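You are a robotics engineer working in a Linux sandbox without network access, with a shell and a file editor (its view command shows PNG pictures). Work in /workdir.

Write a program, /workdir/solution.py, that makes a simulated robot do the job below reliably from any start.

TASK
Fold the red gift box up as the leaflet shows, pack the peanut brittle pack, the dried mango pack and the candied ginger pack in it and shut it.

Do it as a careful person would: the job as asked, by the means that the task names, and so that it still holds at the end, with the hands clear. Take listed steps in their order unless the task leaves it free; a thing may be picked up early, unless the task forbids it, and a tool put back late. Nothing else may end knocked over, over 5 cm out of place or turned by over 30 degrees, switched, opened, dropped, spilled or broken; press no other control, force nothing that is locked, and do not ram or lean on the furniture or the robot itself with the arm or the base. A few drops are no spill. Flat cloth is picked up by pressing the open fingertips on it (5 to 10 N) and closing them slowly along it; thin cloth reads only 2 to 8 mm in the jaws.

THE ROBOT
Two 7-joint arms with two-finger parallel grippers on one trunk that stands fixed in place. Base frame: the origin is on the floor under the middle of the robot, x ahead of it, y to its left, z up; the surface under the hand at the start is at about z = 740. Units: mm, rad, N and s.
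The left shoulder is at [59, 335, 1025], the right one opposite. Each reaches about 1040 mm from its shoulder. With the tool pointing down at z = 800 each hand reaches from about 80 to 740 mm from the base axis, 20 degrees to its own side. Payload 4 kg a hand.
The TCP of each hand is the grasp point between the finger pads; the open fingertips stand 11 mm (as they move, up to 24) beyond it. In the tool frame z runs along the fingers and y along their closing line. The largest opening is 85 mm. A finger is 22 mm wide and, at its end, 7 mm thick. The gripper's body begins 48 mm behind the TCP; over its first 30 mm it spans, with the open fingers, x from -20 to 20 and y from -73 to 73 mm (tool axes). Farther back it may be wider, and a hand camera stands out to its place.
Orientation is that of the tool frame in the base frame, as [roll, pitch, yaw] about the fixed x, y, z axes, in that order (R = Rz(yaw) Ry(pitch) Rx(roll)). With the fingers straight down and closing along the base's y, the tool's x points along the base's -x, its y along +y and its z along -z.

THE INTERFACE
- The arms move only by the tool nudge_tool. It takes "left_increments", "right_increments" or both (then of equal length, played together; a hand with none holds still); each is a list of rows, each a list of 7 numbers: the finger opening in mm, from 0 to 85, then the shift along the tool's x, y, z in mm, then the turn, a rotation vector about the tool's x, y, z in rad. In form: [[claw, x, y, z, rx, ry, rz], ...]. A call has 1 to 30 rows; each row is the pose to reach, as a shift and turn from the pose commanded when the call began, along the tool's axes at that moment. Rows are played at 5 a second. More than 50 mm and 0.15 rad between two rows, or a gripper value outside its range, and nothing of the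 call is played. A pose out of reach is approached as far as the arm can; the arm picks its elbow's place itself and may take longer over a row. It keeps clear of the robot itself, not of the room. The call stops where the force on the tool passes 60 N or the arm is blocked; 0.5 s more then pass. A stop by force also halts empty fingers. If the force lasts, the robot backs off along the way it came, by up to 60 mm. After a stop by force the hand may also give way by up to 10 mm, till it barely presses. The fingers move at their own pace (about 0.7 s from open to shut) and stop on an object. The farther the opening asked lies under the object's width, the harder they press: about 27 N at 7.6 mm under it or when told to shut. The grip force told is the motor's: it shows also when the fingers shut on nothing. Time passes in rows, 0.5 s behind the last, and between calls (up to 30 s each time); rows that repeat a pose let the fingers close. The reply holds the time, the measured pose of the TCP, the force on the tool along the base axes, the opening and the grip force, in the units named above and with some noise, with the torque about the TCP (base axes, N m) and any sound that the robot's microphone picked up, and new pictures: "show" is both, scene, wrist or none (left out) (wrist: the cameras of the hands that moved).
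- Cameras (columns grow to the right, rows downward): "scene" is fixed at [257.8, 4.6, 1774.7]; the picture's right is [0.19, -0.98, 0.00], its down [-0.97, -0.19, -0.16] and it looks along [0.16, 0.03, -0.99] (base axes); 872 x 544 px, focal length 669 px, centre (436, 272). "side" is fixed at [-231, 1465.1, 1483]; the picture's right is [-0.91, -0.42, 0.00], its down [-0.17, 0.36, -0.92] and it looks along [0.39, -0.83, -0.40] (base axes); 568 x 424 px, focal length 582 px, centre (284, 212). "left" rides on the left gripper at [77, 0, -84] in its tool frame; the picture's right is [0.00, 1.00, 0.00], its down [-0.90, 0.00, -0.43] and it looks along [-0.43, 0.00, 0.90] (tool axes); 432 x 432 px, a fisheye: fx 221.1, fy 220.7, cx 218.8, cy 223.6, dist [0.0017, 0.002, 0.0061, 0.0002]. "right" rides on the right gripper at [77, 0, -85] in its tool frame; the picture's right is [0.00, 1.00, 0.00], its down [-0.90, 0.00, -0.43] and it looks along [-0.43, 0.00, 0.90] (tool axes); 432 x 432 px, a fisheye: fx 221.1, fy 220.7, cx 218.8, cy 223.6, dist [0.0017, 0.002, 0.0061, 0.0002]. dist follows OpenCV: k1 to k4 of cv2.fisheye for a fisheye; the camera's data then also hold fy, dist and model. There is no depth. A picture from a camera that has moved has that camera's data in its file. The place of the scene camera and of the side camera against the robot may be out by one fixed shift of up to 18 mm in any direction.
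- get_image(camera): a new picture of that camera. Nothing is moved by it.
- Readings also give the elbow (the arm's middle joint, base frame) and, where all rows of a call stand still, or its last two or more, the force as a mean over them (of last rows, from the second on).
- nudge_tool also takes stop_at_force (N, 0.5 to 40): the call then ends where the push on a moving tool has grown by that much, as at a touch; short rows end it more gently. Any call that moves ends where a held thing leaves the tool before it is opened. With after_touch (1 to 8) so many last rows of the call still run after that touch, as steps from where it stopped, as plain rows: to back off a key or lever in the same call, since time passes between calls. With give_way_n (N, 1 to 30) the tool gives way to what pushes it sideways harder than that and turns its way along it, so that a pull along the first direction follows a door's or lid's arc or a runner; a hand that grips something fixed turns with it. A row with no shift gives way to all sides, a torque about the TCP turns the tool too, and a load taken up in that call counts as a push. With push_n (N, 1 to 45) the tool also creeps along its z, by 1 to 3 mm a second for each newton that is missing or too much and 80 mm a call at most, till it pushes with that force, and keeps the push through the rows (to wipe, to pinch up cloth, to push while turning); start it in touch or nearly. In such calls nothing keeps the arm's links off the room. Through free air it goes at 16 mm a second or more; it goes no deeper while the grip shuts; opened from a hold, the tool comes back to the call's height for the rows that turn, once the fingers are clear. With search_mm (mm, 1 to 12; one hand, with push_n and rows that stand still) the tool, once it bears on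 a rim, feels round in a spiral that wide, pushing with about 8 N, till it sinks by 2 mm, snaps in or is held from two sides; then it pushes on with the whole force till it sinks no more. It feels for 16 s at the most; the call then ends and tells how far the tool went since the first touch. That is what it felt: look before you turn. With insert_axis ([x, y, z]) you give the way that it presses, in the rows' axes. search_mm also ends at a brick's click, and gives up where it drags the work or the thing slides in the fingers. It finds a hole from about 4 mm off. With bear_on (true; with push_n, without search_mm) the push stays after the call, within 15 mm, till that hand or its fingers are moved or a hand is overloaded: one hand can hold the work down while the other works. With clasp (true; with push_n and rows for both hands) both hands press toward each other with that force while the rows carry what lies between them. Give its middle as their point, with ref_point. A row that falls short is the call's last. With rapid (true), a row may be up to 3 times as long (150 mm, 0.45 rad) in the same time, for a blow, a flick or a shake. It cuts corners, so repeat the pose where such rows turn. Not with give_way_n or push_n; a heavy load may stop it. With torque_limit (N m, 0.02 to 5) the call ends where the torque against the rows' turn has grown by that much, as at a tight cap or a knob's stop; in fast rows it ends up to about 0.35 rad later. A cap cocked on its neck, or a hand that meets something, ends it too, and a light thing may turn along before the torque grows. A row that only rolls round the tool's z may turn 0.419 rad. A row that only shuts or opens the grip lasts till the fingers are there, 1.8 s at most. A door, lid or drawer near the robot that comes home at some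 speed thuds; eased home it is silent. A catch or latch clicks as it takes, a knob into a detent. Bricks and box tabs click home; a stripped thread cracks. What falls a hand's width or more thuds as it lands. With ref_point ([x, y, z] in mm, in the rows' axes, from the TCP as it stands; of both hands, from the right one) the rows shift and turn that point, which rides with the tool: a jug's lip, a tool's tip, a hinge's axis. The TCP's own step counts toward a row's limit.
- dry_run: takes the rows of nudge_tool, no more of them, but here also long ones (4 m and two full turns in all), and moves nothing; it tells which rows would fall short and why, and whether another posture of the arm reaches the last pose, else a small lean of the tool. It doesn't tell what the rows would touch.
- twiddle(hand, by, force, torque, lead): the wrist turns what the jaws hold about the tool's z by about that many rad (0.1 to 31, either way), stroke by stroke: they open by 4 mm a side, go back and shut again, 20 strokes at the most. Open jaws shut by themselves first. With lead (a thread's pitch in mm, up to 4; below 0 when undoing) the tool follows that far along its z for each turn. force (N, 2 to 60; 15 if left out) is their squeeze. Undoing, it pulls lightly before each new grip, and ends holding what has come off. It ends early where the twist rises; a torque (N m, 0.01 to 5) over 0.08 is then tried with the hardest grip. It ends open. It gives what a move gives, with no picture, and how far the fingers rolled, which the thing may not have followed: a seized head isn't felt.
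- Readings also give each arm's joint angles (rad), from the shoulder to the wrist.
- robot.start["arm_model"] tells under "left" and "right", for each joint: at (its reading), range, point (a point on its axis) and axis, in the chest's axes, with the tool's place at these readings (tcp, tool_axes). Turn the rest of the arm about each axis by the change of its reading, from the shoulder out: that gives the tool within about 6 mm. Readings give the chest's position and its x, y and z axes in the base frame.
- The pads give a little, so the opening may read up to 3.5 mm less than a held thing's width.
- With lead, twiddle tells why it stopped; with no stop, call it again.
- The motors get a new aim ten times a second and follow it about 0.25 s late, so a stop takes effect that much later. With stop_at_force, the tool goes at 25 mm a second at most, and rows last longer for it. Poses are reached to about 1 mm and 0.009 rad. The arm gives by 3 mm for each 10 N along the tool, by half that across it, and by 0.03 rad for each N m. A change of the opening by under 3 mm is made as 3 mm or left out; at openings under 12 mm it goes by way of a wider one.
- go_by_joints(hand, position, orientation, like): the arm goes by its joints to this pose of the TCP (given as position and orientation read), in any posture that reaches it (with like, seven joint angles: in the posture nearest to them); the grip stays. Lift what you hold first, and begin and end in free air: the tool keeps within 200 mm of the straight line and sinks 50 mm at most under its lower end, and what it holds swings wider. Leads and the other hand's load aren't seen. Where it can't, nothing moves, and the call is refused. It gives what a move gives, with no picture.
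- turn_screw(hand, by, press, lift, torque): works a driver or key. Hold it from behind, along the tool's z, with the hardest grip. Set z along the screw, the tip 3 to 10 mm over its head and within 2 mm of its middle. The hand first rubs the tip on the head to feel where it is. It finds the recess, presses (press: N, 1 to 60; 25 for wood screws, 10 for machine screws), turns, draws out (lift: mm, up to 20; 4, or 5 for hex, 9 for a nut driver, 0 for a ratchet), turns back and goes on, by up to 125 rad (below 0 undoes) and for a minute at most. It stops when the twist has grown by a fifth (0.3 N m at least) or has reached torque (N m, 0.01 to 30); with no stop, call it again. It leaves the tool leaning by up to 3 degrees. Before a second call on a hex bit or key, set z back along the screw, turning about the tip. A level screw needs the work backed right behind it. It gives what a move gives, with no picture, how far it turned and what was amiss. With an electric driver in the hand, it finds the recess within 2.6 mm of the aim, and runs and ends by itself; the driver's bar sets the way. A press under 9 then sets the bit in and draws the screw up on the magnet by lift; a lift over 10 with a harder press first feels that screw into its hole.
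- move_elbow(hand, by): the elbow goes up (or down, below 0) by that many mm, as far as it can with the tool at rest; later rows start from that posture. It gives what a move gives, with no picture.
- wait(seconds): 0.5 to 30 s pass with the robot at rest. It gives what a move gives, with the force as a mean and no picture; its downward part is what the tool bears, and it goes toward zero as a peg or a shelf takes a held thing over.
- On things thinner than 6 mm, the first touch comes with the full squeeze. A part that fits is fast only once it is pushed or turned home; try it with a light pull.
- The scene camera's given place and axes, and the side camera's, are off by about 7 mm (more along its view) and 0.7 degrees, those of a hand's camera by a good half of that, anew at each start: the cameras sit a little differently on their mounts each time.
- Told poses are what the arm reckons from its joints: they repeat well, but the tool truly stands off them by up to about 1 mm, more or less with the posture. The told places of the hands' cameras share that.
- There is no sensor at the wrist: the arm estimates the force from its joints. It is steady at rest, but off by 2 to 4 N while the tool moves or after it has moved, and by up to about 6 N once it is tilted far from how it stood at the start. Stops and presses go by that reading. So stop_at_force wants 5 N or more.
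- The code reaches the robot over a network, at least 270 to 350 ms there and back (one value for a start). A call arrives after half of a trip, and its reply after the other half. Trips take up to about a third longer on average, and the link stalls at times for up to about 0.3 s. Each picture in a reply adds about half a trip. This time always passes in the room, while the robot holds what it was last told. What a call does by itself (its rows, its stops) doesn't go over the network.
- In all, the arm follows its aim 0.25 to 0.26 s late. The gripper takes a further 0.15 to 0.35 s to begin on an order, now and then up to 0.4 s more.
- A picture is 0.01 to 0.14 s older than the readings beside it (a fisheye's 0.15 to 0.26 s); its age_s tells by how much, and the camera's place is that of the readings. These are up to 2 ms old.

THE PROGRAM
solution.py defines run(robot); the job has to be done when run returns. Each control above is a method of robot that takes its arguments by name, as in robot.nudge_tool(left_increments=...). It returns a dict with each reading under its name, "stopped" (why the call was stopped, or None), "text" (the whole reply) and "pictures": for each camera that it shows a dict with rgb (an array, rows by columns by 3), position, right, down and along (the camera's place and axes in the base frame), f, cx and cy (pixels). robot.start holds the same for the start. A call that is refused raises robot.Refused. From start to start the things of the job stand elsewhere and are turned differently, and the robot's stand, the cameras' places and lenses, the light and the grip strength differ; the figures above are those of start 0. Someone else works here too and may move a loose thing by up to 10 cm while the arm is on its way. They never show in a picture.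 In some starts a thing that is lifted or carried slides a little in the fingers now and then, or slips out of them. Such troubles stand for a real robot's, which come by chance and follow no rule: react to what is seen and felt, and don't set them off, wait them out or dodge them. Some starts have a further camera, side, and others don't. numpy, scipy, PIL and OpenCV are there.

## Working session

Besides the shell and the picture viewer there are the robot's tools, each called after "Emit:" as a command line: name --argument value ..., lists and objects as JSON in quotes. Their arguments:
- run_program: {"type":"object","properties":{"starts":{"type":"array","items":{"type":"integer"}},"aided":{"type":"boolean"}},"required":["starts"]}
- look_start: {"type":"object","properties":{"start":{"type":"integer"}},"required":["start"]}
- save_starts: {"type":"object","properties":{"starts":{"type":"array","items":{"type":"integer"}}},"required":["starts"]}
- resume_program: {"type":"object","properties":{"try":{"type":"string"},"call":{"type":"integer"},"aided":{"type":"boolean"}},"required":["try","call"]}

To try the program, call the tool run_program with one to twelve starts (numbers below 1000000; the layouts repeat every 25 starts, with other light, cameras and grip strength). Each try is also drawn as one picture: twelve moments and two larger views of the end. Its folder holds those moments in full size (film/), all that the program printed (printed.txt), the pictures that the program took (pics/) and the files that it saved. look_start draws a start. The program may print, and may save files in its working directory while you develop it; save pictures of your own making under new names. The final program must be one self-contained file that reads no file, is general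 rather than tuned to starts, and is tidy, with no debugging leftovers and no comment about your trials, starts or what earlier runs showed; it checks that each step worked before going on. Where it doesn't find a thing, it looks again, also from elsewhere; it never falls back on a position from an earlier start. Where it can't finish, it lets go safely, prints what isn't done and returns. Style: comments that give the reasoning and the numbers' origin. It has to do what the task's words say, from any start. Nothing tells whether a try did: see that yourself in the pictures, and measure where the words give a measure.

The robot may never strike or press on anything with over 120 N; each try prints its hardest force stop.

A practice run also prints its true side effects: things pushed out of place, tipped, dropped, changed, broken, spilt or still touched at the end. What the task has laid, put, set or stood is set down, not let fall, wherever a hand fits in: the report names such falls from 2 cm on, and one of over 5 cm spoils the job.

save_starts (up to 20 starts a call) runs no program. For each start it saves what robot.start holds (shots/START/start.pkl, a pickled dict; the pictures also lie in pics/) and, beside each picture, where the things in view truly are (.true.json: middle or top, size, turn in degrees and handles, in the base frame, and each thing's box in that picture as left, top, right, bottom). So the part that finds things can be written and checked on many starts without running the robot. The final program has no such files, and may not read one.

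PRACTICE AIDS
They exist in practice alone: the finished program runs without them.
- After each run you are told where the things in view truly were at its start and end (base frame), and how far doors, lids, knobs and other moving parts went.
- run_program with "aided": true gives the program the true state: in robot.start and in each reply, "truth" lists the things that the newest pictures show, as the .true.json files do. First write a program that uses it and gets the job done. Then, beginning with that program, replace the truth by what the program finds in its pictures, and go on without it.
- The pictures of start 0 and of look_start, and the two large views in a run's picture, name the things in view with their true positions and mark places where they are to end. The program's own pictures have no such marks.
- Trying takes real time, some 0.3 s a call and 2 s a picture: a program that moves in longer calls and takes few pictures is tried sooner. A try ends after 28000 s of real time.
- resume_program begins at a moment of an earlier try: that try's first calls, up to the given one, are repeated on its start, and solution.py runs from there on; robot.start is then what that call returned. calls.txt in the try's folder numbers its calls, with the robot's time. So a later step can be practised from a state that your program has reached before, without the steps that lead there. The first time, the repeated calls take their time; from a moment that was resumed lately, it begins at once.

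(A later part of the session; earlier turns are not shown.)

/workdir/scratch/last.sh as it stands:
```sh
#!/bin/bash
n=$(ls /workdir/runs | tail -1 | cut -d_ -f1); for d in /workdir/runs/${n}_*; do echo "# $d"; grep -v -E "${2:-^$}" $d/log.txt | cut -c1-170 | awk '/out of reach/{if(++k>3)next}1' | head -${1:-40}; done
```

Emit:
run_program --starts '[2,4,20,21,43,48,38,41]' --aided true

```text
start 2: the program ran to its end; ended at 811 s after 404 calls; force stops 0; side effects: none; picture: runs/047_start2/film.png
truly, at the start (base frame, mm): red gift box middle [337.0, 224.0, 741.0], turned 4.0 degrees; peanut brittle pack middle [291.0, -127.0, 758.0], turned -113.0 degrees; red gift box inside top [337.0, 226.0, 743.0], turned 4.0 degrees; dried mango pack middle [363.0, -157.0, 758.0], turned -113.0 degrees; candied ginger pack middle [435.0, -187.0, 758.0], turned -113.0 degrees; gift box leaflet middle [674.0, 181.0, 873.0], turned -109.0 degrees; red gift box right side middle [453.0, 232.0, 741.0], turned to 0.0 degrees (shut 90.0, open 0.0); sweets board middle [363.0, -157.0, 744.0], turned -113.0 degrees; red gift box right back ear middle [446.0, 329.0, 741.0], turned to 0.0 degrees (shut 90.0, open 0.0); yellow t-shirt middle [691.0, -267.0, 772.0], its own corners (two of the hem, then the upper outer ends) [[589.0, -294.0, 742.0], [678.0, -309.0, 741.0], [764.0, -339.0, 743.0], [653.0, -174.0, 741.0]], the middle of its top edge [787.0, -233.0, 749.0], 23% lying open; red gift box right front ear middle [459.0, 132.0, 741.0], turned to -0.0 degrees (shut 90.0, open 0.0); red gift box back wall middle [331.0, 322.0, 741.0], turned to -0.0 degrees (shut 90.0, open 0.0); red gift box front wall middle [344.0, 126.0, 741.0], turned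 to -0.0 degrees (shut 90.0, open 0.0); red gift box right lid wing middle [429.0, 425.0, 741.0], turned to 0.0 degrees (shut 90.0, open 0.0); red gift box wall top middle [346.0, 98.0, 741.0], turned to -0.0 degrees (shut 90.0, open 0.0); red gift box inner wall middle [347.0, 72.0, 741.0], turned to 0.0 degrees (shut 90.0, open 0.0)
truly, at the end (base frame, mm): red gift box middle [387.0, 250.0, 741.0], turned -12.0 degrees; peanut brittle pack middle [438.0, 243.0, 753.0], turned -101.0 degrees; red gift box inside top [388.0, 251.0, 743.0], turned -12.0 degrees; dried mango pack middle [397.0, 253.0, 753.0], turned -101.0 degrees; candied ginger pack middle [334.0, 265.0, 753.0], turned -101.0 degrees; red gift box left front ear middle [312.0, 193.0, 766.0], turned to 89.6 degrees (shut 90.0, open 0.0); red gift box wall top middle [373.0, 180.0, 789.0], turned to 92.1 degrees (shut 90.0, open 0.0); red gift box front wall middle [372.0, 177.0, 766.0], turned to 89.4 degrees (shut 90.0, open 0.0); red gift box inner wall middle [374.0, 184.0, 766.0], turned to 87.0 degrees (shut 90.0, open 0.0); red gift box lid flap middle [374.0, 188.0, 770.0], turned to 87.1 degrees (shut 90.0, open 0.0); red gift box left back ear middle [338.0, 332.0, 766.0], turned to 89.4 degrees (shut 90.0, open 0.0); red gift box back wall middle [403.0, 323.0, 766.0], turned to 87.4 degrees (shut 90.0, open 0.0); red gift box right front ear middle [434.0, 168.0, 766.0], turned to 89.6 degrees (shut 90.0, open 0.0); red gift box right back ear middle [465.0, 306.0, 766.0], turned to 89.4 degrees (shut 90.0, open 0.0); red gift box left side middle [297.0, 268.0, 766.0], turned to 89.5 degrees (shut 90.0, open 0.0); red gift box left lid wing middle [304.0, 271.0, 771.0], turned to 95.0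 degrees (shut 90.0, open 0.0)
truly, parts that move: red gift box right side turns from 90 (shut) to 0 (open) degrees: 0 at the start, 0 to 159.8 on the way, 89.7 at the end; red gift box right back ear turns from 90 (shut) to 0 (open) degrees: 0 at the start, -75.2 to 149.4 on the way, 89.4 at the end; red gift box right front ear turns from 90 (shut) to 0 (open) degrees: -0 at the start, -75.2 to 148.4 on the way, 89.6 at the end; red gift box back wall turns from 90 (shut) to 0 (open) degrees: -0 at the start, -0.8 to 90.5 on the way, 87.4 at the end; red gift box front wall turns from 90 (shut) to 0 (open) degrees: -0 at the start, -0.1 to 90.7 on the way, 89.4 at the end; red gift box right lid wing turns from 90 (shut) to 0 (open) degrees: 0 at the start, 0 to 162 on the way, 93.9 at the end; red gift box wall top turns from 90 (shut) to 0 (open) degrees: -0 at the start, -0.8 to 93.2 on the way, 92.1 at the end; red gift box inner wall turns from 90 (shut) to 0 (open) degrees: 0 at the start, 0 to 126.1 on the way, 87 at the end

start 4: the program ran to its end; ended at 805 s after 432 calls; force stops 0; side effects: none; picture: runs/047_start4/film.png
truly, at the start (base frame, mm): red gift box middle [354.0, 330.0, 741.0], turned 1.0 degrees; peanut brittle pack middle [269.0, -214.0, 758.0], turned -50.0 degrees; red gift box inside top [354.0, 332.0, 743.0], turned 1.0 degrees; dried mango pack middle [329.0, -164.0, 758.0], turned -50.0 degrees; candied ginger pack middle [388.0, -113.0, 758.0], turned -50.0 degrees; red gift box right back ear middle [468.0, 430.0, 741.0], turned to 0.0 degrees (shut 90.0, open 0.0); red gift box right side middle [470.0, 332.0, 741.0], turned to 0.0 degrees (shut 90.0, open 0.0); red gift box right lid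 wing middle [456.0, 526.0, 741.0], turned to 0.0 degrees (shut 90.0, open 0.0); red gift box back wall middle [352.0, 428.0, 741.0], turned to -0.0 degrees (shut 90.0, open 0.0); red gift box right front ear middle [471.0, 232.0, 741.0], turned to -0.0 degrees (shut 90.0, open 0.0); red gift box lid middle [351.0, 521.0, 741.0], turned to -0.0 degrees (shut 90.0, open 0.0); red gift box front wall middle [355.0, 232.0, 741.0], turned to -0.0 degrees (shut 90.0, open 0.0); red gift box wall top middle [356.0, 204.0, 741.0], turned to -0.0 degrees (shut 90.0, open 0.0); sweets board middle [329.0, -164.0, 744.0], turned -50.0 degrees; red gift box inner wall middle [356.0, 177.0, 741.0], turned to 0.0 degrees (shut 90.0, open 0.0); gift box leaflet middle [661.0, 122.0, 873.0], turned -107.0 degrees
truly, at the end (base frame, mm): red gift box middle [384.0, 216.0, 741.0], turned -14.0 degrees; peanut brittle pack middle [435.0, 208.0, 753.0], turned -105.0 degrees; red gift box inside top [384.0, 217.0, 743.0], turned -14.0 degrees; dried mango pack middle [391.0, 208.0, 753.0], turned -105.0 degrees; candied ginger pack middle [331.0, 232.0, 753.0], turned -104.0 degrees; red gift box left front ear middle [306.0, 162.0, 766.0], turned to 89.6 degrees (shut 90.0, open 0.0); red gift box wall top middle [367.0, 147.0, 790.0], turned to 85.1 degrees (shut 90.0, open 0.0); red gift box front wall middle [366.0, 143.0, 766.0], turned to 89.4 degrees (shut 90.0, open 0.0); red gift box inner wall middle [368.0, 150.0, 766.0], turned to 94.0 degrees (shut 90.0, open 0.0); red gift box lid flap middle [369.0, 155.0, 771.0], turned to 87.4 degrees (shut 90.0, open 0.0); red gift box left back ear middle [338.0, 300.0, 766.0], turned to 89.4 degrees (shut 90.0, open 0.0); red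 gift box back wall middle [402.0, 289.0, 766.0], turned to 87.3 degrees (shut 90.0, open 0.0); red gift box right front ear middle [427.0, 132.0, 766.0], turned to 89.6 degrees (shut 90.0, open 0.0); red gift box right back ear middle [464.0, 269.0, 766.0], turned to 89.4 degrees (shut 90.0, open 0.0); red gift box left side middle [295.0, 238.0, 766.0], turned to 89.5 degrees (shut 90.0, open 0.0); red gift box left lid wing middle [302.0, 240.0, 772.0], turned to 95.2 degrees (shut 90.0, open 0.0)
truly, parts that move: red gift box right back ear turns from 90 (shut) to 0 (open) degrees: 0 at the start, -76.3 to 148.9 on the way, 89.4 at the end; red gift box right side turns from 90 (shut) to 0 (open) degrees: 0 at the start, 0 to 160.1 on the way, 88.9 at the end; red gift box right lid wing turns from 90 (shut) to 0 (open) degrees: 0 at the start, 0 to 164.8 on the way, 95.1 at the end; red gift box back wall turns from 90 (shut) to 0 (open) degrees: -0 at the start, -0.9 to 90.5 on the way, 87.3 at the end; red gift box right front ear turns from 90 (shut) to 0 (open) degrees: -0 at the start, -76.3 to 148.6 on the way, 89.6 at the end; red gift box lid turns from 90 (shut) to 0 (open) degrees: -0 at the start, -2 to 92.3 on the way, 92.2 at the end; red gift box front wall turns from 90 (shut) to 0 (open) degrees: -0 at the start, -0.1 to 90.7 on the way, 89.4 at the end; red gift box wall top turns from 90 (shut) to 0 (open) degrees: -0 at the start, -1 to 85.3 on the way, 85.1 at the end

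start 20: the program ran to its end; ended at 791 s after 402 calls; force stops 0; side effects: none; picture: runs/047_start20/film.png
truly, at the start (base frame, mm): red gift box middle [345.0, 207.0, 741.0], turned 171.0 degrees; peanut brittle pack middle [400.0, -228.0, 758.0], turned 83.0 degrees; red gift box inside top [344.0, 205.0, 743.0], turned 171.0 degrees; dried mango pack middle [322.0, -219.0, 758.0], turned 83.0 degrees; candied ginger pack middle [245.0, -210.0, 758.0], turned 83.0 degrees; red gift box left side middle [459.0, 188.0, 741.0], turned to 0.0 degrees (shut 90.0, open 0.0); sweets board middle [322.0, -219.0, 744.0], turned 83.0 degrees; red gift box left back ear middle [443.0, 92.0, 741.0], turned to 0.0 degrees (shut 90.0, open 0.0); red gift box back wall middle [329.0, 110.0, 741.0], turned to -0.0 degrees (shut 90.0, open 0.0); red gift box left front ear middle [475.0, 287.0, 741.0], turned to -0.0 degrees (shut 90.0, open 0.0); yellow t-shirt middle [691.0, -367.0, 772.0], its own corners (two of the hem, then the upper outer ends) [[589.0, -394.0, 742.0], [678.0, -408.0, 741.0], [764.0, -439.0, 743.0], [653.0, -273.0, 741.0]], the middle of its top edge [787.0, -333.0, 749.0], 23% lying open; red gift box front wall middle [360.0, 304.0, 741.0], turned to -0.0 degrees (shut 90.0, open 0.0); red gift box left lid wing middle [417.0, -2.0, 741.0], turned to 0.0 degrees (shut 90.0, open 0.0); red gift box wall top middle [365.0, 331.0, 741.0], turned to -0.0 degrees (shut 90.0, open 0.0); red gift box lid flap middle [299.0, -69.0, 741.0], turned to 0.0 degrees (shut 90.0, open 0.0); red gift box lid middle [314.0, 18.0, 741.0], turned to -0.0 degrees (shut 90.0, open 0.0)
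truly, at the end (base frame, mm): red gift box middle [399.0, 186.0, 741.0], turned 172.0 degrees; peanut brittle pack middle [449.0, 165.0, 753.0], turned 82.0 degrees; red gift box inside top [399.0, 185.0, 743.0], turned 172.0 degrees; dried mango pack middle [407.0, 176.0, 753.0], turned 82.0 degrees; candied ginger pack middle [345.0, 186.0, 753.0], turned 82.0 degrees; red gift box right front ear middle [347.0, 265.0, 766.0], turned to 89.6 degrees (shut 90.0, open 0.0); red gift box wall top middle [409.0, 257.0, 790.0], turned to 87.8 degrees (shut 90.0, open 0.0); red gift box front wall middle [409.0, 260.0, 766.0], turned to 89.4 degrees (shut 90.0, open 0.0); red gift box inner wall middle [408.0, 253.0, 766.0], turned to 91.4 degrees (shut 90.0, open 0.0); red gift box lid flap middle [408.0, 249.0, 770.0], turned to 87.0 degrees (shut 90.0, open 0.0); red gift box right back ear middle [325.0, 125.0, 766.0], turned to 89.4 degrees (shut 90.0, open 0.0); red gift box back wall middle [389.0, 112.0, 766.0], turned to 87.4 degrees (shut 90.0, open 0.0); red gift box left front ear middle [471.0, 248.0, 766.0], turned to 89.6 degrees (shut 90.0, open 0.0); red gift box right side middle [308.0, 199.0, 766.0], turned to 89.5 degrees (shut 90.0, open 0.0); red gift box right lid wing middle [314.0, 194.0, 771.0], turned to 96.3 degrees (shut 90.0, open 0.0); red gift box left back ear middle [454.0, 107.0, 766.0], turned to 89.4 degrees (shut 90.0, open 0.0)
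truly, parts that move: red gift box left side turns from 90 (shut) to 0 (open) degrees: 0 at the start, 0 to 160 on the way, 89.5 at the end; red gift box left back ear turns from 90 (shut) to 0 (open) degrees: 0 at the start, -75.8 to 148 on the way, 89.4 at the end; red gift box back wall turns from 90 (shut) to 0 (open) degrees: -0 at the start, -0.9 to 90.6 on the way, 87.4 at the end; red gift box left front ear turns from 90 (shut) to 0 (open) degrees: -0 at the start, -75.8 to 150.2 on the way, 89.6 at the end; red gift box front wall turns from 90 (shut) to 0 (open) degrees: -0 at the start, -0.1 to 90.6 on the way, 89.4 at the end; red gift box left lid wing turns from 90 (shut) to 0 (open) degrees: 0 at the start, 0 to 164.9 on the way, 95.5 at the end; red gift box wall top turns from 90 (shut) to 0 (open) degrees: -0 at the start, -1.2 to 89.5 on the way, 87.8 at the end; red gift box lid flap turns from 90 (shut) to 0 (open) degrees: 0 at the start, -3.8 to 131.3 on the way, 87 at the end

start 21: the program ran to its end; ended at 905 s after 484 calls; force stops 0; side effects: none; picture: runs/047_start21/film.png
truly, at the start (base frame, mm): red gift box middle [612.0, 246.0, 741.0], turned 178.0 degrees; peanut brittle pack middle [570.0, -182.0, 758.0], turned -175.0 degrees; red gift box inside top [612.0, 245.0, 743.0], turned 178.0 degrees; dried mango pack middle [576.0, -259.0, 758.0], turned -175.0 degrees; candied ginger pack middle [582.0, -337.0, 758.0], turned -175.0 degrees; red gift box right back ear middle [494.0, 152.0, 741.0], turned to 0.0 degrees (shut 90.0, open 0.0); red gift box right lid wing middle [501.0, 55.0, 741.0], turned to 0.0 degrees (shut 90.0, open 0.0); red gift box back wall middle [609.0, 148.0, 741.0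], turned to -0.0 degrees (shut 90.0, open 0.0); sweets board middle [576.0, -259.0, 744.0], turned -175.0 degrees; red gift box lid middle [606.0, 55.0, 741.0], turned to -0.0 degrees (shut 90.0, open 0.0); red gift box right side middle [497.0, 250.0, 741.0], turned to 0.0 degrees (shut 90.0, open 0.0); red gift box lid flap middle [604.0, -33.0, 741.0], turned to 0.0 degrees (shut 90.0, open 0.0); red gift box left back ear middle [725.0, 145.0, 741.0], turned to 0.0 degrees (shut 90.0, open 0.0); red gift box left lid wing middle [712.0, 49.0, 741.0], turned to 0.0 degrees (shut 90.0, open 0.0); red gift box right front ear middle [500.0, 350.0, 741.0], turned to -0.0 degrees (shut 90.0, open 0.0); red gift box front wall middle [615.0, 345.0, 741.0], turned to -0.0 degrees (shut 90.0, open 0.0)
truly, at the end (base frame, mm): red gift box middle [558.0, 214.0, 741.0], turned 167.0 degrees; peanut brittle pack middle [606.0, 193.0, 753.0], turned -104.0 degrees; red gift box inside top [558.0, 212.0, 743.0], turned 167.0 degrees; dried mango pack middle [564.0, 205.0, 753.0], turned -103.0 degrees; candied ginger pack middle [502.0, 219.0, 753.0], turned -102.0 degrees; red gift box right front ear middle [513.0, 297.0, 766.0], turned to 89.6 degrees (shut 90.0, open 0.0); red gift box wall top middle [574.0, 283.0, 789.0], turned to 91.9 degrees (shut 90.0, open 0.0); red gift box front wall middle [575.0, 286.0, 766.0], turned to 89.4 degrees (shut 90.0, open 0.0); red gift box inner wall middle [573.0, 279.0, 766.0], turned to 87.2 degrees (shut 90.0, open 0.0); red gift box lid flap middle [572.0, 275.0, 771.0], turned to 87.2 degrees (shut 90.0, open 0.0); red gift box right back ear middle [479.0, 159.0, 766.0], turned to 89.4 degrees (shut 90.0, open 0.0);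 red gift box back wall middle [542.0, 140.0, 766.0], turned to 87.4 degrees (shut 90.0, open 0.0); red gift box left front ear middle [635.0, 269.0, 766.0], turned to 89.6 degrees (shut 90.0, open 0.0); red gift box right side middle [469.0, 234.0, 766.0], turned to 89.5 degrees (shut 90.0, open 0.0); red gift box left back ear middle [606.0, 130.0, 766.0], turned to 89.4 degrees (shut 90.0, open 0.0); red gift box right lid wing middle [474.0, 229.0, 772.0], turned to 96.1 degrees (shut 90.0, open 0.0)
truly, parts that move: red gift box right back ear turns from 90 (shut) to 0 (open) degrees: 0 at the start, -77 to 149.4 on the way, 89.4 at the end; red gift box right lid wing turns from 90 (shut) to 0 (open) degrees: 0 at the start, 0 to 166 on the way, 96.1 at the end; red gift box back wall turns from 90 (shut) to 0 (open) degrees: -0 at the start, -0.9 to 90.5 on the way, 87.4 at the end; red gift box lid turns from 90 (shut) to 0 (open) degrees: -0 at the start, -2.1 to 92.3 on the way, 92.3 at the end; red gift box right side turns from 90 (shut) to 0 (open) degrees: 0 at the start, 0 to 160.4 on the way, 89.5 at the end; red gift box lid flap turns from 90 (shut) to 0 (open) degrees: 0 at the start, -4.7 to 130.8 on the way, 87.2 at the end; red gift box left back ear turns from 90 (shut) to 0 (open) degrees: 0 at the start, -72.8 to 148.2 on the way, 89.4 at the end; red gift box left lid wing turns from 90 (shut) to 0 (open) degrees: 0 at the start, 0 to 163.5 on the way, 94.5 at the end

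start 43: the program ran to its end; ended at 1129 s after 598 calls; force stops 0; side effects: none; picture: runs/047_start43/film.png
truly, at the start (base frame, mm): red gift box middle [389.0, 187.0, 741.0], turned -179.0 degrees; peanut brittle pack middle [263.0, -282.0, 758.0], turned -107.0 degrees; red gift box inside top [389.0, 186.0, 743.0], turned -179.0 degrees; dried mango pack middle [337.0, -305.0, 758.0], turned -107.0 degrees; candied ginger pack middle [412.0, -327.0, 758.0], turned -107.0 degrees; gift box leaflet middle [668.0, 91.0, 873.0], turned -85.0 degrees; red gift box left back ear middle [505.0, 91.0, 741.0], turned to 0.0 degrees (shut 90.0, open 0.0); red gift box back wall middle [390.0, 89.0, 741.0], turned to -0.0 degrees (shut 90.0, open 0.0); red gift box left lid wing middle [496.0, -6.0, 741.0], turned to 0.0 degrees (shut 90.0, open 0.0); red gift box lid middle [391.0, -4.0, 741.0], turned to -0.0 degrees (shut 90.0, open 0.0); red gift box left side middle [505.0, 188.0, 741.0], turned to 0.0 degrees (shut 90.0, open 0.0); red gift box right back ear middle [275.0, 88.0, 741.0], turned to 0.0 degrees (shut 90.0, open 0.0); red gift box lid flap middle [392.0, -92.0, 741.0], turned to 0.0 degrees (shut 90.0, open 0.0); red gift box right lid wing middle [286.0, -8.0, 741.0], turned to 0.0 degrees (shut 90.0, open 0.0); red gift box right side middle [273.0, 186.0, 741.0], turned to 0.0 degrees (shut 90.0, open 0.0); red gift box left front ear middle [504.0, 288.0, 741.0], turned to -0.0 degrees (shut 90.0, open 0.0)
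truly, at the end (base frame, mm): red gift box middle [376.0, 110.0, 741.0], turned 174.0 degrees; peanut brittle pack middle [426.0, 95.0, 753.0], turned -95.0 degrees; red gift box inside top [376.0, 108.0, 743.0], turned 174.0 degrees; dried mango pack middle [384.0, 104.0, 753.0], turned -95.0 degrees; candied ginger pack middle [320.0, 111.0, 753.0], turned -96.0 degrees; red gift box right front ear middle [321.0, 186.0, 766.0], turned to 89.6 degrees (shut 90.0, open 0.0); red gift box wall top middle [383.0, 180.0, 790.0], turned to 89.9 degrees (shut 90.0, open 0.0); red gift box front wall middle [384.0, 184.0, 766.0], turned to 89.4 degrees (shut 90.0, open 0.0); red gift box inner wall middle [383.0, 176.0, 766.0], turned to 89.3 degrees (shut 90.0, open 0.0); red gift box lid flap middle [382.0, 172.0, 771.0], turned to 87.3 degrees (shut 90.0, open 0.0); red gift box right back ear middle [305.0, 45.0, 766.0], turned to 89.4 degrees (shut 90.0, open 0.0); red gift box back wall middle [369.0, 35.0, 766.0], turned to 87.4 degrees (shut 90.0, open 0.0); red gift box left front ear middle [445.0, 174.0, 766.0], turned to 89.6 degrees (shut 90.0, open 0.0); red gift box right side middle [285.0, 119.0, 766.0], turned to 89.5 degrees (shut 90.0, open 0.0); red gift box right lid wing middle [291.0, 114.0, 772.0], turned to 96.4 degrees (shut 90.0, open 0.0); red gift box left back ear middle [433.0, 32.0, 766.0], turned to 89.4 degrees (shut 90.0, open 0.0)
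truly, parts that move: red gift box left back ear turns from 90 (shut) to 0 (open) degrees: 0 at the start, -76.5 to 147.2 on the way, 89.4 at the end; red gift box back wall turns from 90 (shut) to 0 (open) degrees: -0 at the start, -0.8 to 90.5 on the way, 87.4 at the end; red gift box left lid wing turns from 90 (shut) to 0 (open) degrees: 0 at the start, 0 to 166.9 on the way, 96.9 at the end; red gift box lid turns from 90 (shut) to 0 (open) degrees: -0 at the start, -2.2 to 92.2 on the way, 92.2 at the end; red gift box left side turns from 90 (shut) to 0 (open) degrees: 0 at the start, 0 to 160.2 on the way, 89.5 at the end; red gift box right back ear turns from 90 (shut) to 0 (open) degrees: 0 at the start, -76.4 to 149.1 on the way, 89.4 at the end; red gift box lid flap turns from 90 (shut) to 0 (open) degrees: 0 at the start, -4 to 130.8 on the way, 87.3 at the end; red gift box right lid wing turns from 90 (shut) to 0 (open) degrees: 0 at the start, 0 to 166.1 on the way, 96.4 at the end

start 48: the program ran to its end; ended at 838 s after 443 calls; force stops 0; side effects: none; picture: runs/047_start48/film.png
truly, at the start (base frame, mm): red gift box middle [348.0, 150.0, 741.0], turned -164.0 degrees; peanut brittle pack middle [363.0, -212.0, 758.0], turned 162.0 degrees; red gift box inside top [349.0, 149.0, 743.0], turned -164.0 degrees; dried mango pack middle [339.0, -286.0, 758.0], turned 162.0 degrees; candied ginger pack middle [314.0, -360.0, 758.0], turned 162.0 degrees; gift box leaflet middle [696.0, -33.0, 873.0], turned -103.0 degrees; red gift box left back ear middle [486.0, 88.0, 741.0], turned to 0.0 degrees (shut 90.0, open 0.0); red gift box left lid wing middle [503.0, -8.0, 741.0], turned to 0.0 degrees (shut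 90.0, open 0.0); red gift box left side middle [460.0, 182.0, 741.0], turned to 0.0 degrees (shut 90.0, open 0.0); red gift box back wall middle [375.0, 56.0, 741.0], turned to -0.0 degrees (shut 90.0, open 0.0); red gift box lid middle [401.0, -34.0, 741.0], turned to -0.0 degrees (shut 90.0, open 0.0); yellow t-shirt middle [691.0, -417.0, 772.0], its own corners (two of the hem, then the upper outer ends) [[589.0, -444.0, 742.0], [678.0, -458.0, 741.0], [764.0, -489.0, 743.0], [653.0, -323.0, 741.0]], the middle of its top edge [787.0, -383.0, 749.0], 23% lying open; sweets board middle [339.0, -286.0, 744.0], turned 162.0 degrees; red gift box left front ear middle [432.0, 278.0, 741.0], turned to -0.0 degrees (shut 90.0, open 0.0); red gift box lid flap middle [425.0, -119.0, 741.0], turned to 0.0 degrees (shut 90.0, open 0.0); red gift box front wall middle [321.0, 245.0, 741.0], turned to -0.0 degrees (shut 90.0, open 0.0)
truly, at the end (base frame, mm): red gift box middle [426.0, 168.0, 741.0], turned 165.0 degrees; peanut brittle pack middle [475.0, 146.0, 753.0], turned 76.0 degrees; red gift box inside top [426.0, 167.0, 743.0], turned 165.0 degrees; dried mango pack middle [434.0, 159.0, 753.0], turned 76.0 degrees; candied ginger pack middle [372.0, 174.0, 753.0], turned 76.0 degrees; red gift box right front ear middle [384.0, 253.0, 766.0], turned to 89.6 degrees (shut 90.0, open 0.0); red gift box wall top middle [445.0, 237.0, 790.0], turned to 88.9 degrees (shut 90.0, open 0.0); red gift box front wall middle [446.0, 240.0, 766.0], turned to 89.4 degrees (shut 90.0, open 0.0); red gift box inner wall middle [444.0, 233.0, 766.0], turned to 90.2 degrees (shut 90.0, open 0.0); red gift box lid flap middle [443.0, 229.0, 771.0], turned to 87.2 degrees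 (shut 90.0, open 0.0); red gift box right back ear middle [346.0, 116.0, 766.0], turned to 89.4 degrees (shut 90.0, open 0.0); red gift box back wall middle [407.0, 96.0, 766.0], turned to 87.4 degrees (shut 90.0, open 0.0); red gift box left front ear middle [505.0, 221.0, 766.0], turned to 89.6 degrees (shut 90.0, open 0.0); red gift box right side middle [338.0, 192.0, 766.0], turned to 89.5 degrees (shut 90.0, open 0.0); red gift box left back ear middle [471.0, 83.0, 766.0], turned to 89.4 degrees (shut 90.0, open 0.0); red gift box right lid wing middle [344.0, 186.0, 772.0], turned to 97.2 degrees (shut 90.0, open 0.0)
truly, parts that move: red gift box left back ear turns from 90 (shut) to 0 (open) degrees: 0 at the start, -73.7 to 149.3 on the way, 89.4 at the end; red gift box left lid wing turns from 90 (shut) to 0 (open) degrees: 0 at the start, 0 to 167.3 on the way, 96.7 at the end; red gift box left side turns from 90 (shut) to 0 (open) degrees: 0 at the start, 0 to 159.4 on the way, 89.5 at the end; red gift box back wall turns from 90 (shut) to 0 (open) degrees: -0 at the start, -0.9 to 90.6 on the way, 87.4 at the end; red gift box lid turns from 90 (shut) to 0 (open) degrees: -0 at the start, -2.3 to 92.3 on the way, 92.3 at the end; red gift box left front ear turns from 90 (shut) to 0 (open) degrees: -0 at the start, -73.7 to 150.1 on the way, 89.6 at the end; red gift box lid flap turns from 90 (shut) to 0 (open) degrees: 0 at the start, -4.3 to 130.3 on the way, 87.2 at the end; red gift box front wall turns from 90 (shut) to 0 (open) degrees: -0 at the start, -0.1 to 90.6 on the way, 89.4 at the end

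start 38: the program ran to its end; ended at 774 s after 403 calls; force stops 0; side effects: none; picture: runs/047_start38/film.png
truly, at the start (base frame, mm): red gift box middle [432.0, 92.0, 741.0], turned 8.0 degrees; peanut brittle pack middle [531.0, -330.0, 758.0], turned -162.0 degrees; red gift box inside top [431.0, 94.0, 743.0], turned 8.0 degrees; dried mango pack middle [555.0, -404.0, 758.0], turned -162.0 degrees; candied ginger pack middle [578.0, -479.0, 758.0], turned -162.0 degrees; red gift box left front ear middle [331.0, -23.0, 741.0], turned to -0.0 degrees (shut 90.0, open 0.0); red gift box front wall middle [446.0, -5.0, 741.0], turned to -0.0 degrees (shut 90.0, open 0.0); sweets board middle [555.0, -404.0, 744.0], turned -162.0 degrees; red gift box wall top middle [449.0, -32.0, 741.0], turned to -0.0 degrees (shut 90.0, open 0.0); red gift box left side middle [317.0, 76.0, 741.0], turned to 0.0 degrees (shut 90.0, open 0.0); red gift box inner wall middle [453.0, -59.0, 741.0], turned to 0.0 degrees (shut 90.0, open 0.0); red gift box right front ear middle [560.0, 9.0, 741.0], turned to -0.0 degrees (shut 90.0, open 0.0); red gift box left back ear middle [304.0, 173.0, 741.0], turned to 0.0 degrees (shut 90.0, open 0.0); red gift box back wall middle [418.0, 189.0, 741.0], turned to -0.0 degrees (shut 90.0, open 0.0); red gift box right side middle [546.0, 108.0, 741.0], turned to 0.0 degrees (shut 90.0, open 0.0); yellow t-shirt middle [791.0, -467.0, 772.0], its own corners (two of the hem, then the upper outer ends) [[689.0, -494.0, 742.0], [778.0, -509.0, 741.0], [864.0, -539.0, 743.0], [753.0, -374.0, 741.0]], the middle of its top edge [887.0, -433.0, 749.0], 23% lying open
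truly, at the end (base frame, mm): red gift box middle [465.0, 69.0, 741.0], turned -9.0 degrees; peanut brittle pack middle [516.0, 64.0, 753.0], turned -99.0 degrees; red gift box inside top [466.0, 71.0, 743.0], turned -9.0 degrees; dried mango pack middle [473.0, 71.0, 753.0], turned -99.0 degrees; candied ginger pack middle [413.0, 82.0, 753.0], turned -99.0 degrees; red gift box left front ear middle [393.0, 9.0, 766.0], turned to 89.6 degrees (shut 90.0, open 0.0); red gift box wall top middle [454.0, -1.0, 789.0], turned to 91.6 degrees (shut 90.0, open 0.0); red gift box front wall middle [454.0, -4.0, 766.0], turned to 89.4 degrees (shut 90.0, open 0.0); red gift box inner wall middle [455.0, 3.0, 766.0], turned to 87.5 degrees (shut 90.0, open 0.0); red gift box lid flap middle [456.0, 7.0, 769.0], turned to 86.7 degrees (shut 90.0, open 0.0); red gift box left back ear middle [413.0, 150.0, 766.0], turned to 89.4 degrees (shut 90.0, open 0.0); red gift box back wall middle [477.0, 144.0, 766.0], turned to 87.4 degrees (shut 90.0, open 0.0); red gift box right front ear middle [516.0, -11.0, 766.0], turned to 89.6 degrees (shut 90.0, open 0.0); red gift box right back ear middle [541.0, 129.0, 766.0], turned to 89.4 degrees (shut 90.0, open 0.0); red gift box left side middle [375.0, 84.0, 766.0], turned to 89.6 degrees (shut 90.0, open 0.0); red gift box left lid wing middle [382.0, 87.0, 771.0], turned to 94.7 degrees (shut 90.0, open 0.0)
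truly, parts that move: red gift box left front ear turns from 90 (shut) to 0 (open) degrees: -0 at the start, -76.2 to 148.6 on the way, 89.6 at the end; red gift box front wall turns from 90 (shut) to 0 (open) degrees: -0 at the start, -0.1 to 90.6 on the way, 89.4 at the end; red gift box wall top turns from 90 (shut) to 0 (open) degrees: -0 at the start, -0.2 to 94 on the way, 91.6 at the end; red gift box left side turns from 90 (shut) to 0 (open) degrees: 0 at the start, 0 to 160.1 on the way, 89.6 at the end; red gift box inner wall turns from 90 (shut) to 0 (open) degrees: 0 at the start, 0 to 124.7 on the way, 87.5 at the end; red gift box right front ear turns from 90 (shut) to 0 (open) degrees: -0 at the start, -74.5 to 148.3 on the way, 89.6 at the end; red gift box left back ear turns from 90 (shut) to 0 (open) degrees: 0 at the start, -76.2 to 148.8 on the way, 89.4 at the end; red gift box back wall turns from 90 (shut) to 0 (open) degrees: -0 at the start, -0.8 to 90.6 on the way, 87.4 at the end

start 41: the program ran to its end; ended at 780 s after 403 calls; force stops 0; side effects: none; picture: runs/047_start41/film.png
truly, at the start (base frame, mm): red gift box middle [503.0, 254.0, 741.0], turned -7.0 degrees; peanut brittle pack middle [403.0, -177.0, 758.0], turned -109.0 degrees; red gift box inside top [503.0, 256.0, 743.0], turned -7.0 degrees; dried mango pack middle [477.0, -203.0, 758.0], turned -109.0 degrees; candied ginger pack middle [550.0, -229.0, 758.0], turned -109.0 degrees; red gift box right side middle [617.0, 240.0, 741.0], turned to 0.0 degrees (shut 90.0, open 0.0); red gift box right back ear middle [629.0, 336.0, 741.0], turned to 0.0 degrees (shut 90.0, open 0.0); red gift box back wall middle [515.0, 352.0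, 741.0], turned to -0.0 degrees (shut 90.0, open 0.0); red gift box right front ear middle [605.0, 140.0, 741.0], turned to -0.0 degrees (shut 90.0, open 0.0); red gift box front wall middle [490.0, 157.0, 741.0], turned to -0.0 degrees (shut 90.0, open 0.0); red gift box wall top middle [487.0, 129.0, 741.0], turned to -0.0 degrees (shut 90.0, open 0.0); sweets board middle [477.0, -203.0, 744.0], turned -109.0 degrees; red gift box right lid wing middle [631.0, 434.0, 741.0], turned to 0.0 degrees (shut 90.0, open 0.0); red gift box left side middle [388.0, 269.0, 741.0], turned to 0.0 degrees (shut 90.0, open 0.0); red gift box lid middle [527.0, 444.0, 741.0], turned to -0.0 degrees (shut 90.0, open 0.0); red gift box inner wall middle [483.0, 103.0, 741.0], turned to 0.0 degrees (shut 90.0, open 0.0)
truly, at the end (base frame, mm): red gift box middle [519.0, 146.0, 741.0], turned 5.0 degrees; peanut brittle pack middle [570.0, 156.0, 753.0], turned -85.0 degrees; red gift box inside top [519.0, 147.0, 743.0], turned 5.0 degrees; dried mango pack middle [527.0, 151.0, 753.0], turned -85.0 degrees; candied ginger pack middle [463.0, 146.0, 753.0], turned -86.0 degrees; red gift box left front ear middle [463.0, 70.0, 766.0], turned to 89.6 degrees (shut 90.0, open 0.0); red gift box wall top middle [525.0, 75.0, 790.0], turned to 87.7 degrees (shut 90.0, open 0.0); red gift box front wall middle [526.0, 72.0, 766.0], turned to 89.4 degrees (shut 90.0, open 0.0); red gift box inner wall middle [525.0, 79.0, 766.0], turned to 91.5 degrees (shut 90.0, open 0.0); red gift box lid flap middle [525.0, 83.0, 770.0], turned to 87.0 degrees (shut 90.0, open 0.0); red gift box left back ear middle [449.0, 211.0, 766.0], turned to 89.4 degrees (shut 90.0, open 0.0); red gift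 box back wall middle [513.0, 221.0, 766.0], turned to 87.4 degrees (shut 90.0, open 0.0); red gift box right front ear middle [588.0, 80.0, 766.0], turned to 89.6 degrees (shut 90.0, open 0.0); sweets board middle [477.0, -203.0, 744.0], turned -109.0 degrees; red gift box left side middle [428.0, 138.0, 766.0], turned to 89.5 degrees (shut 90.0, open 0.0); red gift box left lid wing middle [434.0, 143.0, 771.0], turned to 95.8 degrees (shut 90.0, open 0.0)
truly, parts that move: red gift box right side turns from 90 (shut) to 0 (open) degrees: 0 at the start, 0 to 159.1 on the way, 89.5 at the end; red gift box right back ear turns from 90 (shut) to 0 (open) degrees: 0 at the start, -72.9 to 147.5 on the way, 90 at the end; red gift box back wall turns from 90 (shut) to 0 (open) degrees: -0 at the start, -0.8 to 90.5 on the way, 87.4 at the end; red gift box right front ear turns from 90 (shut) to 0 (open) degrees: -0 at the start, -73 to 148 on the way, 89.6 at the end; red gift box front wall turns from 90 (shut) to 0 (open) degrees: -0 at the start, -0.1 to 90.6 on the way, 89.4 at the end; red gift box wall top turns from 90 (shut) to 0 (open) degrees: -0 at the start, -0 to 87.9 on the way, 87.7 at the end; red gift box right lid wing turns from 90 (shut) to 0 (open) degrees: 0 at the start, 0 to 165.5 on the way, 95.7 at the end; red gift box left side turns from 90 (shut) to 0 (open) degrees: 0 at the start, 0 to 160 on the way, 89.5 at the end
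```

```bash
cd /workdir; scratch/last.sh 40 '^  \. |^ c[0-9]+ t[0-9]+ cost0.0|click|move_elbow|raise_elbow'; for d in runs/047_*; do echo $d $(grep -c unwind $d/joints.txt) $(grep -E "^ c" $d/log.txt | tail -2 | grep -o -E "L=[0-9]+/[0-9]+" | tr '\n' ' '); done
```

```text
# /workdir/runs/047_start2
box [337.3 223.8   3.8] -1 board [ 364.2 -156.   769.3] e [ 0.  -0.2  0. ] slack -104
 slide [337.3 223.8   3.8] [ 48.   30.  -19.3] slack -104
placed [-54.    9.9  52.5]
  TEXT c336 raise_back_wall right hand out of reach, (row 8: the arm would meet the other arm; short by 19.0 mm and 0.035 rad)
  TEXT c338 hold right hand out of reach, (row 1: the arm would meet the other arm; short by 22.0 mm and 0.035 rad)
DONE
end c404 t810 elbow (534.2, 'press') end 785.0
# /workdir/runs/047_start20
box [345.4 205.3  -9.3] 1 board [ 305.9 -186.9  772.2] e [-1.1  1.3  0.2] slack -36
 slide [345.4 205.3  -9.3] [ 60. -20.  -0.] slack -36
placed [-54.5   9.5  51.9]
DONE
end c402 t790 elbow (581.0, 'raise_front_wall') end 689.0
# /workdir/runs/047_start21
box [612.1 246.5  -1.9] 1 board [ 575.7 -258.3  769.3] e [ 0.4 -0.5 -0.1] slack -72
 slide [612.1 246.5  -1.9] [-60.  -30.   -4.4] slack -72
folding the near side: the edge slid off the pad
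placed [-55.8   9.3  52.4]
DONE
end c484 t904 elbow (595.8, 'raise_front_wall') end 740.0
# /workdir/runs/047_start38
box [431.4  91.9   8.2] -1 board [ 561.4 -403.6  766.7] e [ 0.1 -0.  -0. ] slack -45
 slide [431.4  91.9   8.2] [ 32. -20. -23.] slack -45
 c35 t66 cost0.10 mv5 e-0.4,4.3,-0.1 
placed [-53.8   9.3  51.5]
  TEXT c335 raise_back_wall right hand out of reach, (row 9: the arm would meet the other arm; short by 17.0 mm and 0.017 rad)
  TEXT c337 hold right hand out of reach, (row 1: the arm would meet the other arm; short by 30.0 mm and 0.017 rad)
DONE
end c403 t773 elbow (489.0, 'shut_lid') end 590.0
# /workdir/runs/047_start4
box [353.7 330.8   1. ] -1 board [ 331.9 -162.9  771.1] e [0.  0.6 0.1] slack -107
 slide [353.7 330.8   1. ] [  32.  -100.   -16.1] slack -107
 slide [386.6 239.  -14.6] [  0.  -10.   -0.5] slack -0
 c162 t303 cost0.13 mv3 e-2.6,-0.8,0.4 
placed [-54.8   9.2  51.8]
  TEXT c361 raise_back_wall right hand out of reach, (row 8: the arm would meet the other arm; short by 20.0 mm and 0.035 rad)
  STOP c361 raise_back_wall 8 (left hand): the arm was blocked (hand on the other arm); 
raising the back wall: stopped in row 8 (left hand): the arm was blocked (hand on the other arm)
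DONE
end c432 t804 elbow (549.9, 'shut_lid') end 740.0
# /workdir/runs/047_start41
box [502.2 254.8  -7.4] -1 board [ 477.7 -200.9  762.7] e [ 0.3  0.3 -0.1] slack -63
 slide [502.2 254.8  -7.4] [  20.  -120.    10.5] slack -63
placed [-55.6   9.2  52.1]
  TEXT c332 raise_back_wall right hand out of reach, (row 7: the arm would meet the other arm; short by 19.0 mm and 0.035 rad)
  STOP c332 raise_back_wall 7 (left hand): the arm was blocked
raising the back wall: stopped in row 7 (left hand): the arm was blocked
DONE
end c403 t778 elbow (497.9, 'survey') end 740.0
# /workdir/runs/047_start43
box [390.  186.8   0.4] 1 board [ 338.7 -303.4  769.2] e [-0.8  0.2  0.3] slack -43
 slide [390.  186.8   0.4] [  -8.  -100.    -0.3] slack -43
 slide [384.7  94.8   0. ] [-8. 10. -6.] slack -4
 slide [381.4 113.6  -5. ] [ -4.  -10.   -0.9] slack -6
  STOP c448 carry 4 (right hand): the held thing left the tool
packing: stopped in row 4 (right hand): the held thing left the tool
  STOP c471 carry 2 (right hand): the force on the tool changed by as much as 
setting a pack down: stopped in row 2 (right hand): the force on the tool changed by as much as was asked
placed [-54.8   9.8  52.8]
DONE
end c598 t1128 elbow (586.9, 'roll_inner_wall') end 638.0
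# /workdir/runs/047_start48
box [349.5 149.6  15.8] 1 board [ 339.  -285.4  768.7] e [-0.9  1.   0.1] slack -68
 slide [349.5 149.6  15.8] [ 88.  10. -31.] slack -68
 slide [410.8 167.5  -5.3] [ 28. -10. -10.] slack -15
 slide [428.3 162.5 -11.6] [ 0.   0.  -3.7] slack 0
  TEXT c174 roll_inner_wall the left forearm leant on something, up to 6 N
  TEXT c175 roll_inner_wall the left forearm leant on something, up to 12 N
  STOP c175 roll_inner_wall 30 (left hand): the held thing left the tool
 slide [425.9 164.4  -9.9] [ 0.   0.  -5.4] slack -5
placed [-54.4  10.4  52.7]
DONE
end c443 t837 elbow (671.8, 'raise_front_wall') end 641.0
runs/047_start2 2 L=88/92
runs/047_start20 3 L=90/93
runs/047_start21 2 L=86/92
runs/047_start38 2 L=88/93
runs/047_start4 3 L=84/92
runs/047_start41 2 L=97/93
runs/047_start43 5 L=84/92
runs/047_start48 4 L=93/92
```

```bash
cd /workdir && grep -v "^  \. " runs/047_start43/log.txt | cut -c1-160; grep -E "^(1[4-9][0-9]) " runs/047_start48/joints.txt | sed "s/[][(),']//g" | cut -c1-85 | uniq -f1
```

```text
box [390.  186.8   0.4] 1 board [ 338.7 -303.4  769.2] e [-0.8  0.2  0.3] slack -43
 slide [390.  186.8   0.4] [  -8.  -100.    -0.3] slack -43
 c26 t56 cost0.01 mv14 e-0.8,0.3,-0.0 
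 slide [384.7  94.8   0. ] [-8. 10. -6.] slack -4
 c37 t72 cost0.01 mv22 e-0.3,0.2,0.1 
 c59 t119 cost0.01 mv2 e-0.9,0.3,0.1 Fs=85 Ffe=-41/-42 Fbe=-42
 c81 t166 cost0.01 mv8 e-0.6,0.6,0.3 Ns=84/83 Nfe=-41/-42 Nbe=-42/-42
 c102 t209 cost0.02 mv1 e-0.8,0.3,0.3 Fbe=82/82 Ns=89/87 Nbe=85/83
 c123 t251 cost0.01 mv2 e-1.0,-0.1,0.2 Ffe=84/84 Nfe=84/82
 c151 t298 cost0.02 mv2 e-0.6,0.6,-0.1 fw=44/43 iw=17/20
 c212 t399 cost0.00 mv5 e-0.8,0.5,0.5 fw=88/89 wt=82/93 iw=96/86 Fs=92 Ffe=87/90 Nfe=90/90
 c276 t507 cost0.01 mv3 e-0.3,0.4,0.3 
 c338 t604 cost0.00 mv4 e-0.8,0.5,0.0 
 c367 t654 cost0.02 mv3 e-1.4,0.4,0.6 Fwg=100/97
 c396 t702 cost0.02 mv3 e-1.4,0.3,0.3 Nwg=97/96
 slide [381.4 113.6  -5. ] [ -4.  -10.   -0.9] slack -6
 c407 t717 cost0.01 mv6 e-1.3,0.3,0.4 
 c430 t764 cost0.01 mv5 e-1.4,0.4,0.2 fl=75/72
  STOP c448 carry 4 (right hand): the held thing left the tool
packing: stopped in row 4 (right hand): the held thing left the tool
  STOP c471 carry 2 (right hand): the force on the tool changed by as much as 
setting a pack down: stopped in row 2 (right hand): the force on the tool changed by as much as was asked
placed [-54.8   9.8  52.8]
  TEXT c530 raise_elbow left hand out of reach, approached as far as the arm can: row 1
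 c549 t1028 cost0.01 mv2 e-0.6,0.2 bw=23/24 fl=30/29
 c562 t1057 cost0.01 mv4 e-0.6,0.6 bw=16/18 fl=77/77
 c595 t1123 cost0.02 mv2 e-2.6,-0.1,0.4 bw=86/87 L=84/92 fl=89/87 Nbe=88/89
 c598 t1128 cost0.00 mv3 e-0.5,-0.6,0.6 Fbe=88/89
DONE
end c598 t1128 elbow (586.9, 'roll_inner_wall') end 638.0
140 press l 456 328 855 -0.6 0.6 -0.7 1.9 0.3 0.8 -0.1 252 460 1376 r 417 104 775 0.5
141 press l 455 328 855 -0.6 0.6 -0.7 1.9 0.3 0.8 -0.1 252 460 1376 r 417 102 765 0.5
142 press l 455 328 856 -0.6 0.6 -0.7 1.9 0.3 0.8 -0.1 252 460 1376 r 417 101 764 0.4
146 raise_front_wall l 455 328 785 -0.5 0.7 -0.6 2.0 0.4 0.6 -0.1 301 465 1343 r 417 
147 lift_edge l 455 328 766 -0.5 0.8 -0.5 2.0 0.4 0.5 -0.1 315 460 1333 r 417 101 764
148 lift_edge l 455 318 765 -0.4 0.7 -0.5 2.0 0.4 0.5 -0.2 317 449 1336 r 417 101 764
149 lift_edge l 455 317 765 -0.4 0.7 -0.5 2.0 0.4 0.5 -0.2 318 447 1336 r 417 101 764
150 lift_edge l 451 292 807 -0.4 0.7 -0.6 2.0 0.4 0.6 -0.2 292 433 1360 r 417 101 764
151 lift_edge l 455 325 769 -0.5 0.7 -0.5 2.0 0.4 0.6 -0.2 312 461 1335 r 417 101 764
152 raise_front_wall l 460 356 811 -1.0 1.2 -0.9 1.6 0.1 1.1 0.4 249 672 1182 r 417 1
153 raise_front_wall l 456 328 778 -1.0 1.2 -0.9 1.7 0.1 1.0 0.4 267 670 1163 r 417 1
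156 raise_front_wall l 440 234 850 0.1 0.5 -0.4 1.9 0.5 0.8 -0.7 274 322 1387 r 417 1
159 wait l 440 234 849 0.1 0.5 -0.4 1.9 0.5 0.8 -0.7 274 322 1387 r 417 101 764 0.4 0
160 raise_front_wall l 455 324 862 -0.9 0.8 -0.9 1.8 0.1 0.9 0.2 245 571 1316 r 417 1
161 lift_off l 454 324 890 -0.7 0.6 -0.8 1.8 0.2 1.0 0.0 241 497 1366 r 418 102 889 0
162 stand_back l 391 310 954 -0.6 0.3 -0.8 2.0 0.2 1.0 -0.2 142 401 1431 r 340 4 954 
165 hold l 492 342 897 -0.9 0.8 -0.9 1.6 0.1 1.1 0.2 251 562 1319 r 417 101 838 0.6 0
168 press l 492 342 897 -0.9 0.8 -0.9 1.6 0.1 1.1 0.2 251 562 1319 r 417 102 774 0.5 
169 press l 492 342 897 -0.9 0.8 -0.9 1.6 0.1 1.1 0.2 251 562 1319 r 417 100 765 0.5 
170 press l 492 342 897 -0.9 0.8 -0.9 1.6 0.1 1.1 0.2 251 562 1319 r 417 100 764 0.4 
174 roll_inner_wall l 492 336 822 -1.0 1.2 -0.9 1.5 0.0 1.2 0.5 281 658 1169 r 417 10
175 roll_inner_wall l 472 212 792 0.0 0.7 -0.3 1.9 0.4 0.6 -0.5 321 324 1355 r 418 10
176 roll_inner_wall l 474 221 784 0.0 0.7 -0.3 1.9 0.4 0.6 -0.4 327 332 1350 r 418 10
177 pinch l 475 224 784 0.0 0.7 -0.3 1.9 0.4 0.6 -0.4 328 330 1349 r 418 101 764 0.4 
180 lift_off l 475 225 783 0.0 0.7 -0.3 1.9 0.4 0.6 -0.4 328 330 1349 r 418 102 819 0
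181 click_tabs l 475 225 783 0.0 0.7 -0.3 1.9 0.4 0.6 -0.4 328 330 1349 r 374 231 838
182 press l 475 225 783 0.0 0.7 -0.3 1.9 0.4 0.6 -0.4 328 330 1349 r 373 231 823 1.2 
183 press l 475 225 783 0.0 0.7 -0.3 1.9 0.4 0.6 -0.4 328 331 1349 r 374 232 816 1.2 
184 press l 475 226 783 0.0 0.7 -0.3 1.9 0.4 0.6 -0.4 329 333 1349 r 374 233 816 1.2 
185 press l 476 226 783 0.0 0.7 -0.3 1.9 0.4 0.6 -0.4 329 334 1348 r 374 233 815 1.1 
186 press l 475 225 783 0.0 0.7 -0.3 1.9 0.4 0.6 -0.4 329 330 1349 r 374 230 814 1.1 
187 pinch l 475 225 782 0.0 0.7 -0.3 1.9 0.4 0.6 -0.4 329 330 1348 r 374 229 813 1.1 
190 pinch l 474 225 777 0.0 0.7 -0.3 1.9 0.4 0.6 -0.4 332 330 1346 r 373 228 811 1.1 
193 click_tabs l 474 225 776 0.0 0.7 -0.3 1.9 0.4 0.6 -0.4 332 330 1346 r 357 131 879
194 click_tabs l 474 220 840 -0.0 0.6 -0.4 1.9 0.3 0.8 -0.4 291 339 1376 r 357 132 87
195 lift_off l 474 221 890 -0.0 0.5 -0.4 1.8 0.3 0.9 -0.3 261 344 1394 r 357 133 889 
196 stand_back l 393 309 953 -0.3 0.2 -0.5 2.0 0.1 1.0 -0.0 137 362 1437 r 341 4 952 
199 hold l 346 -5 835 0.1 0.6 -0.6 2.1 -0.2 0.3 -0.2 311 314 1362 r 511 -48 869 0.9 0
```

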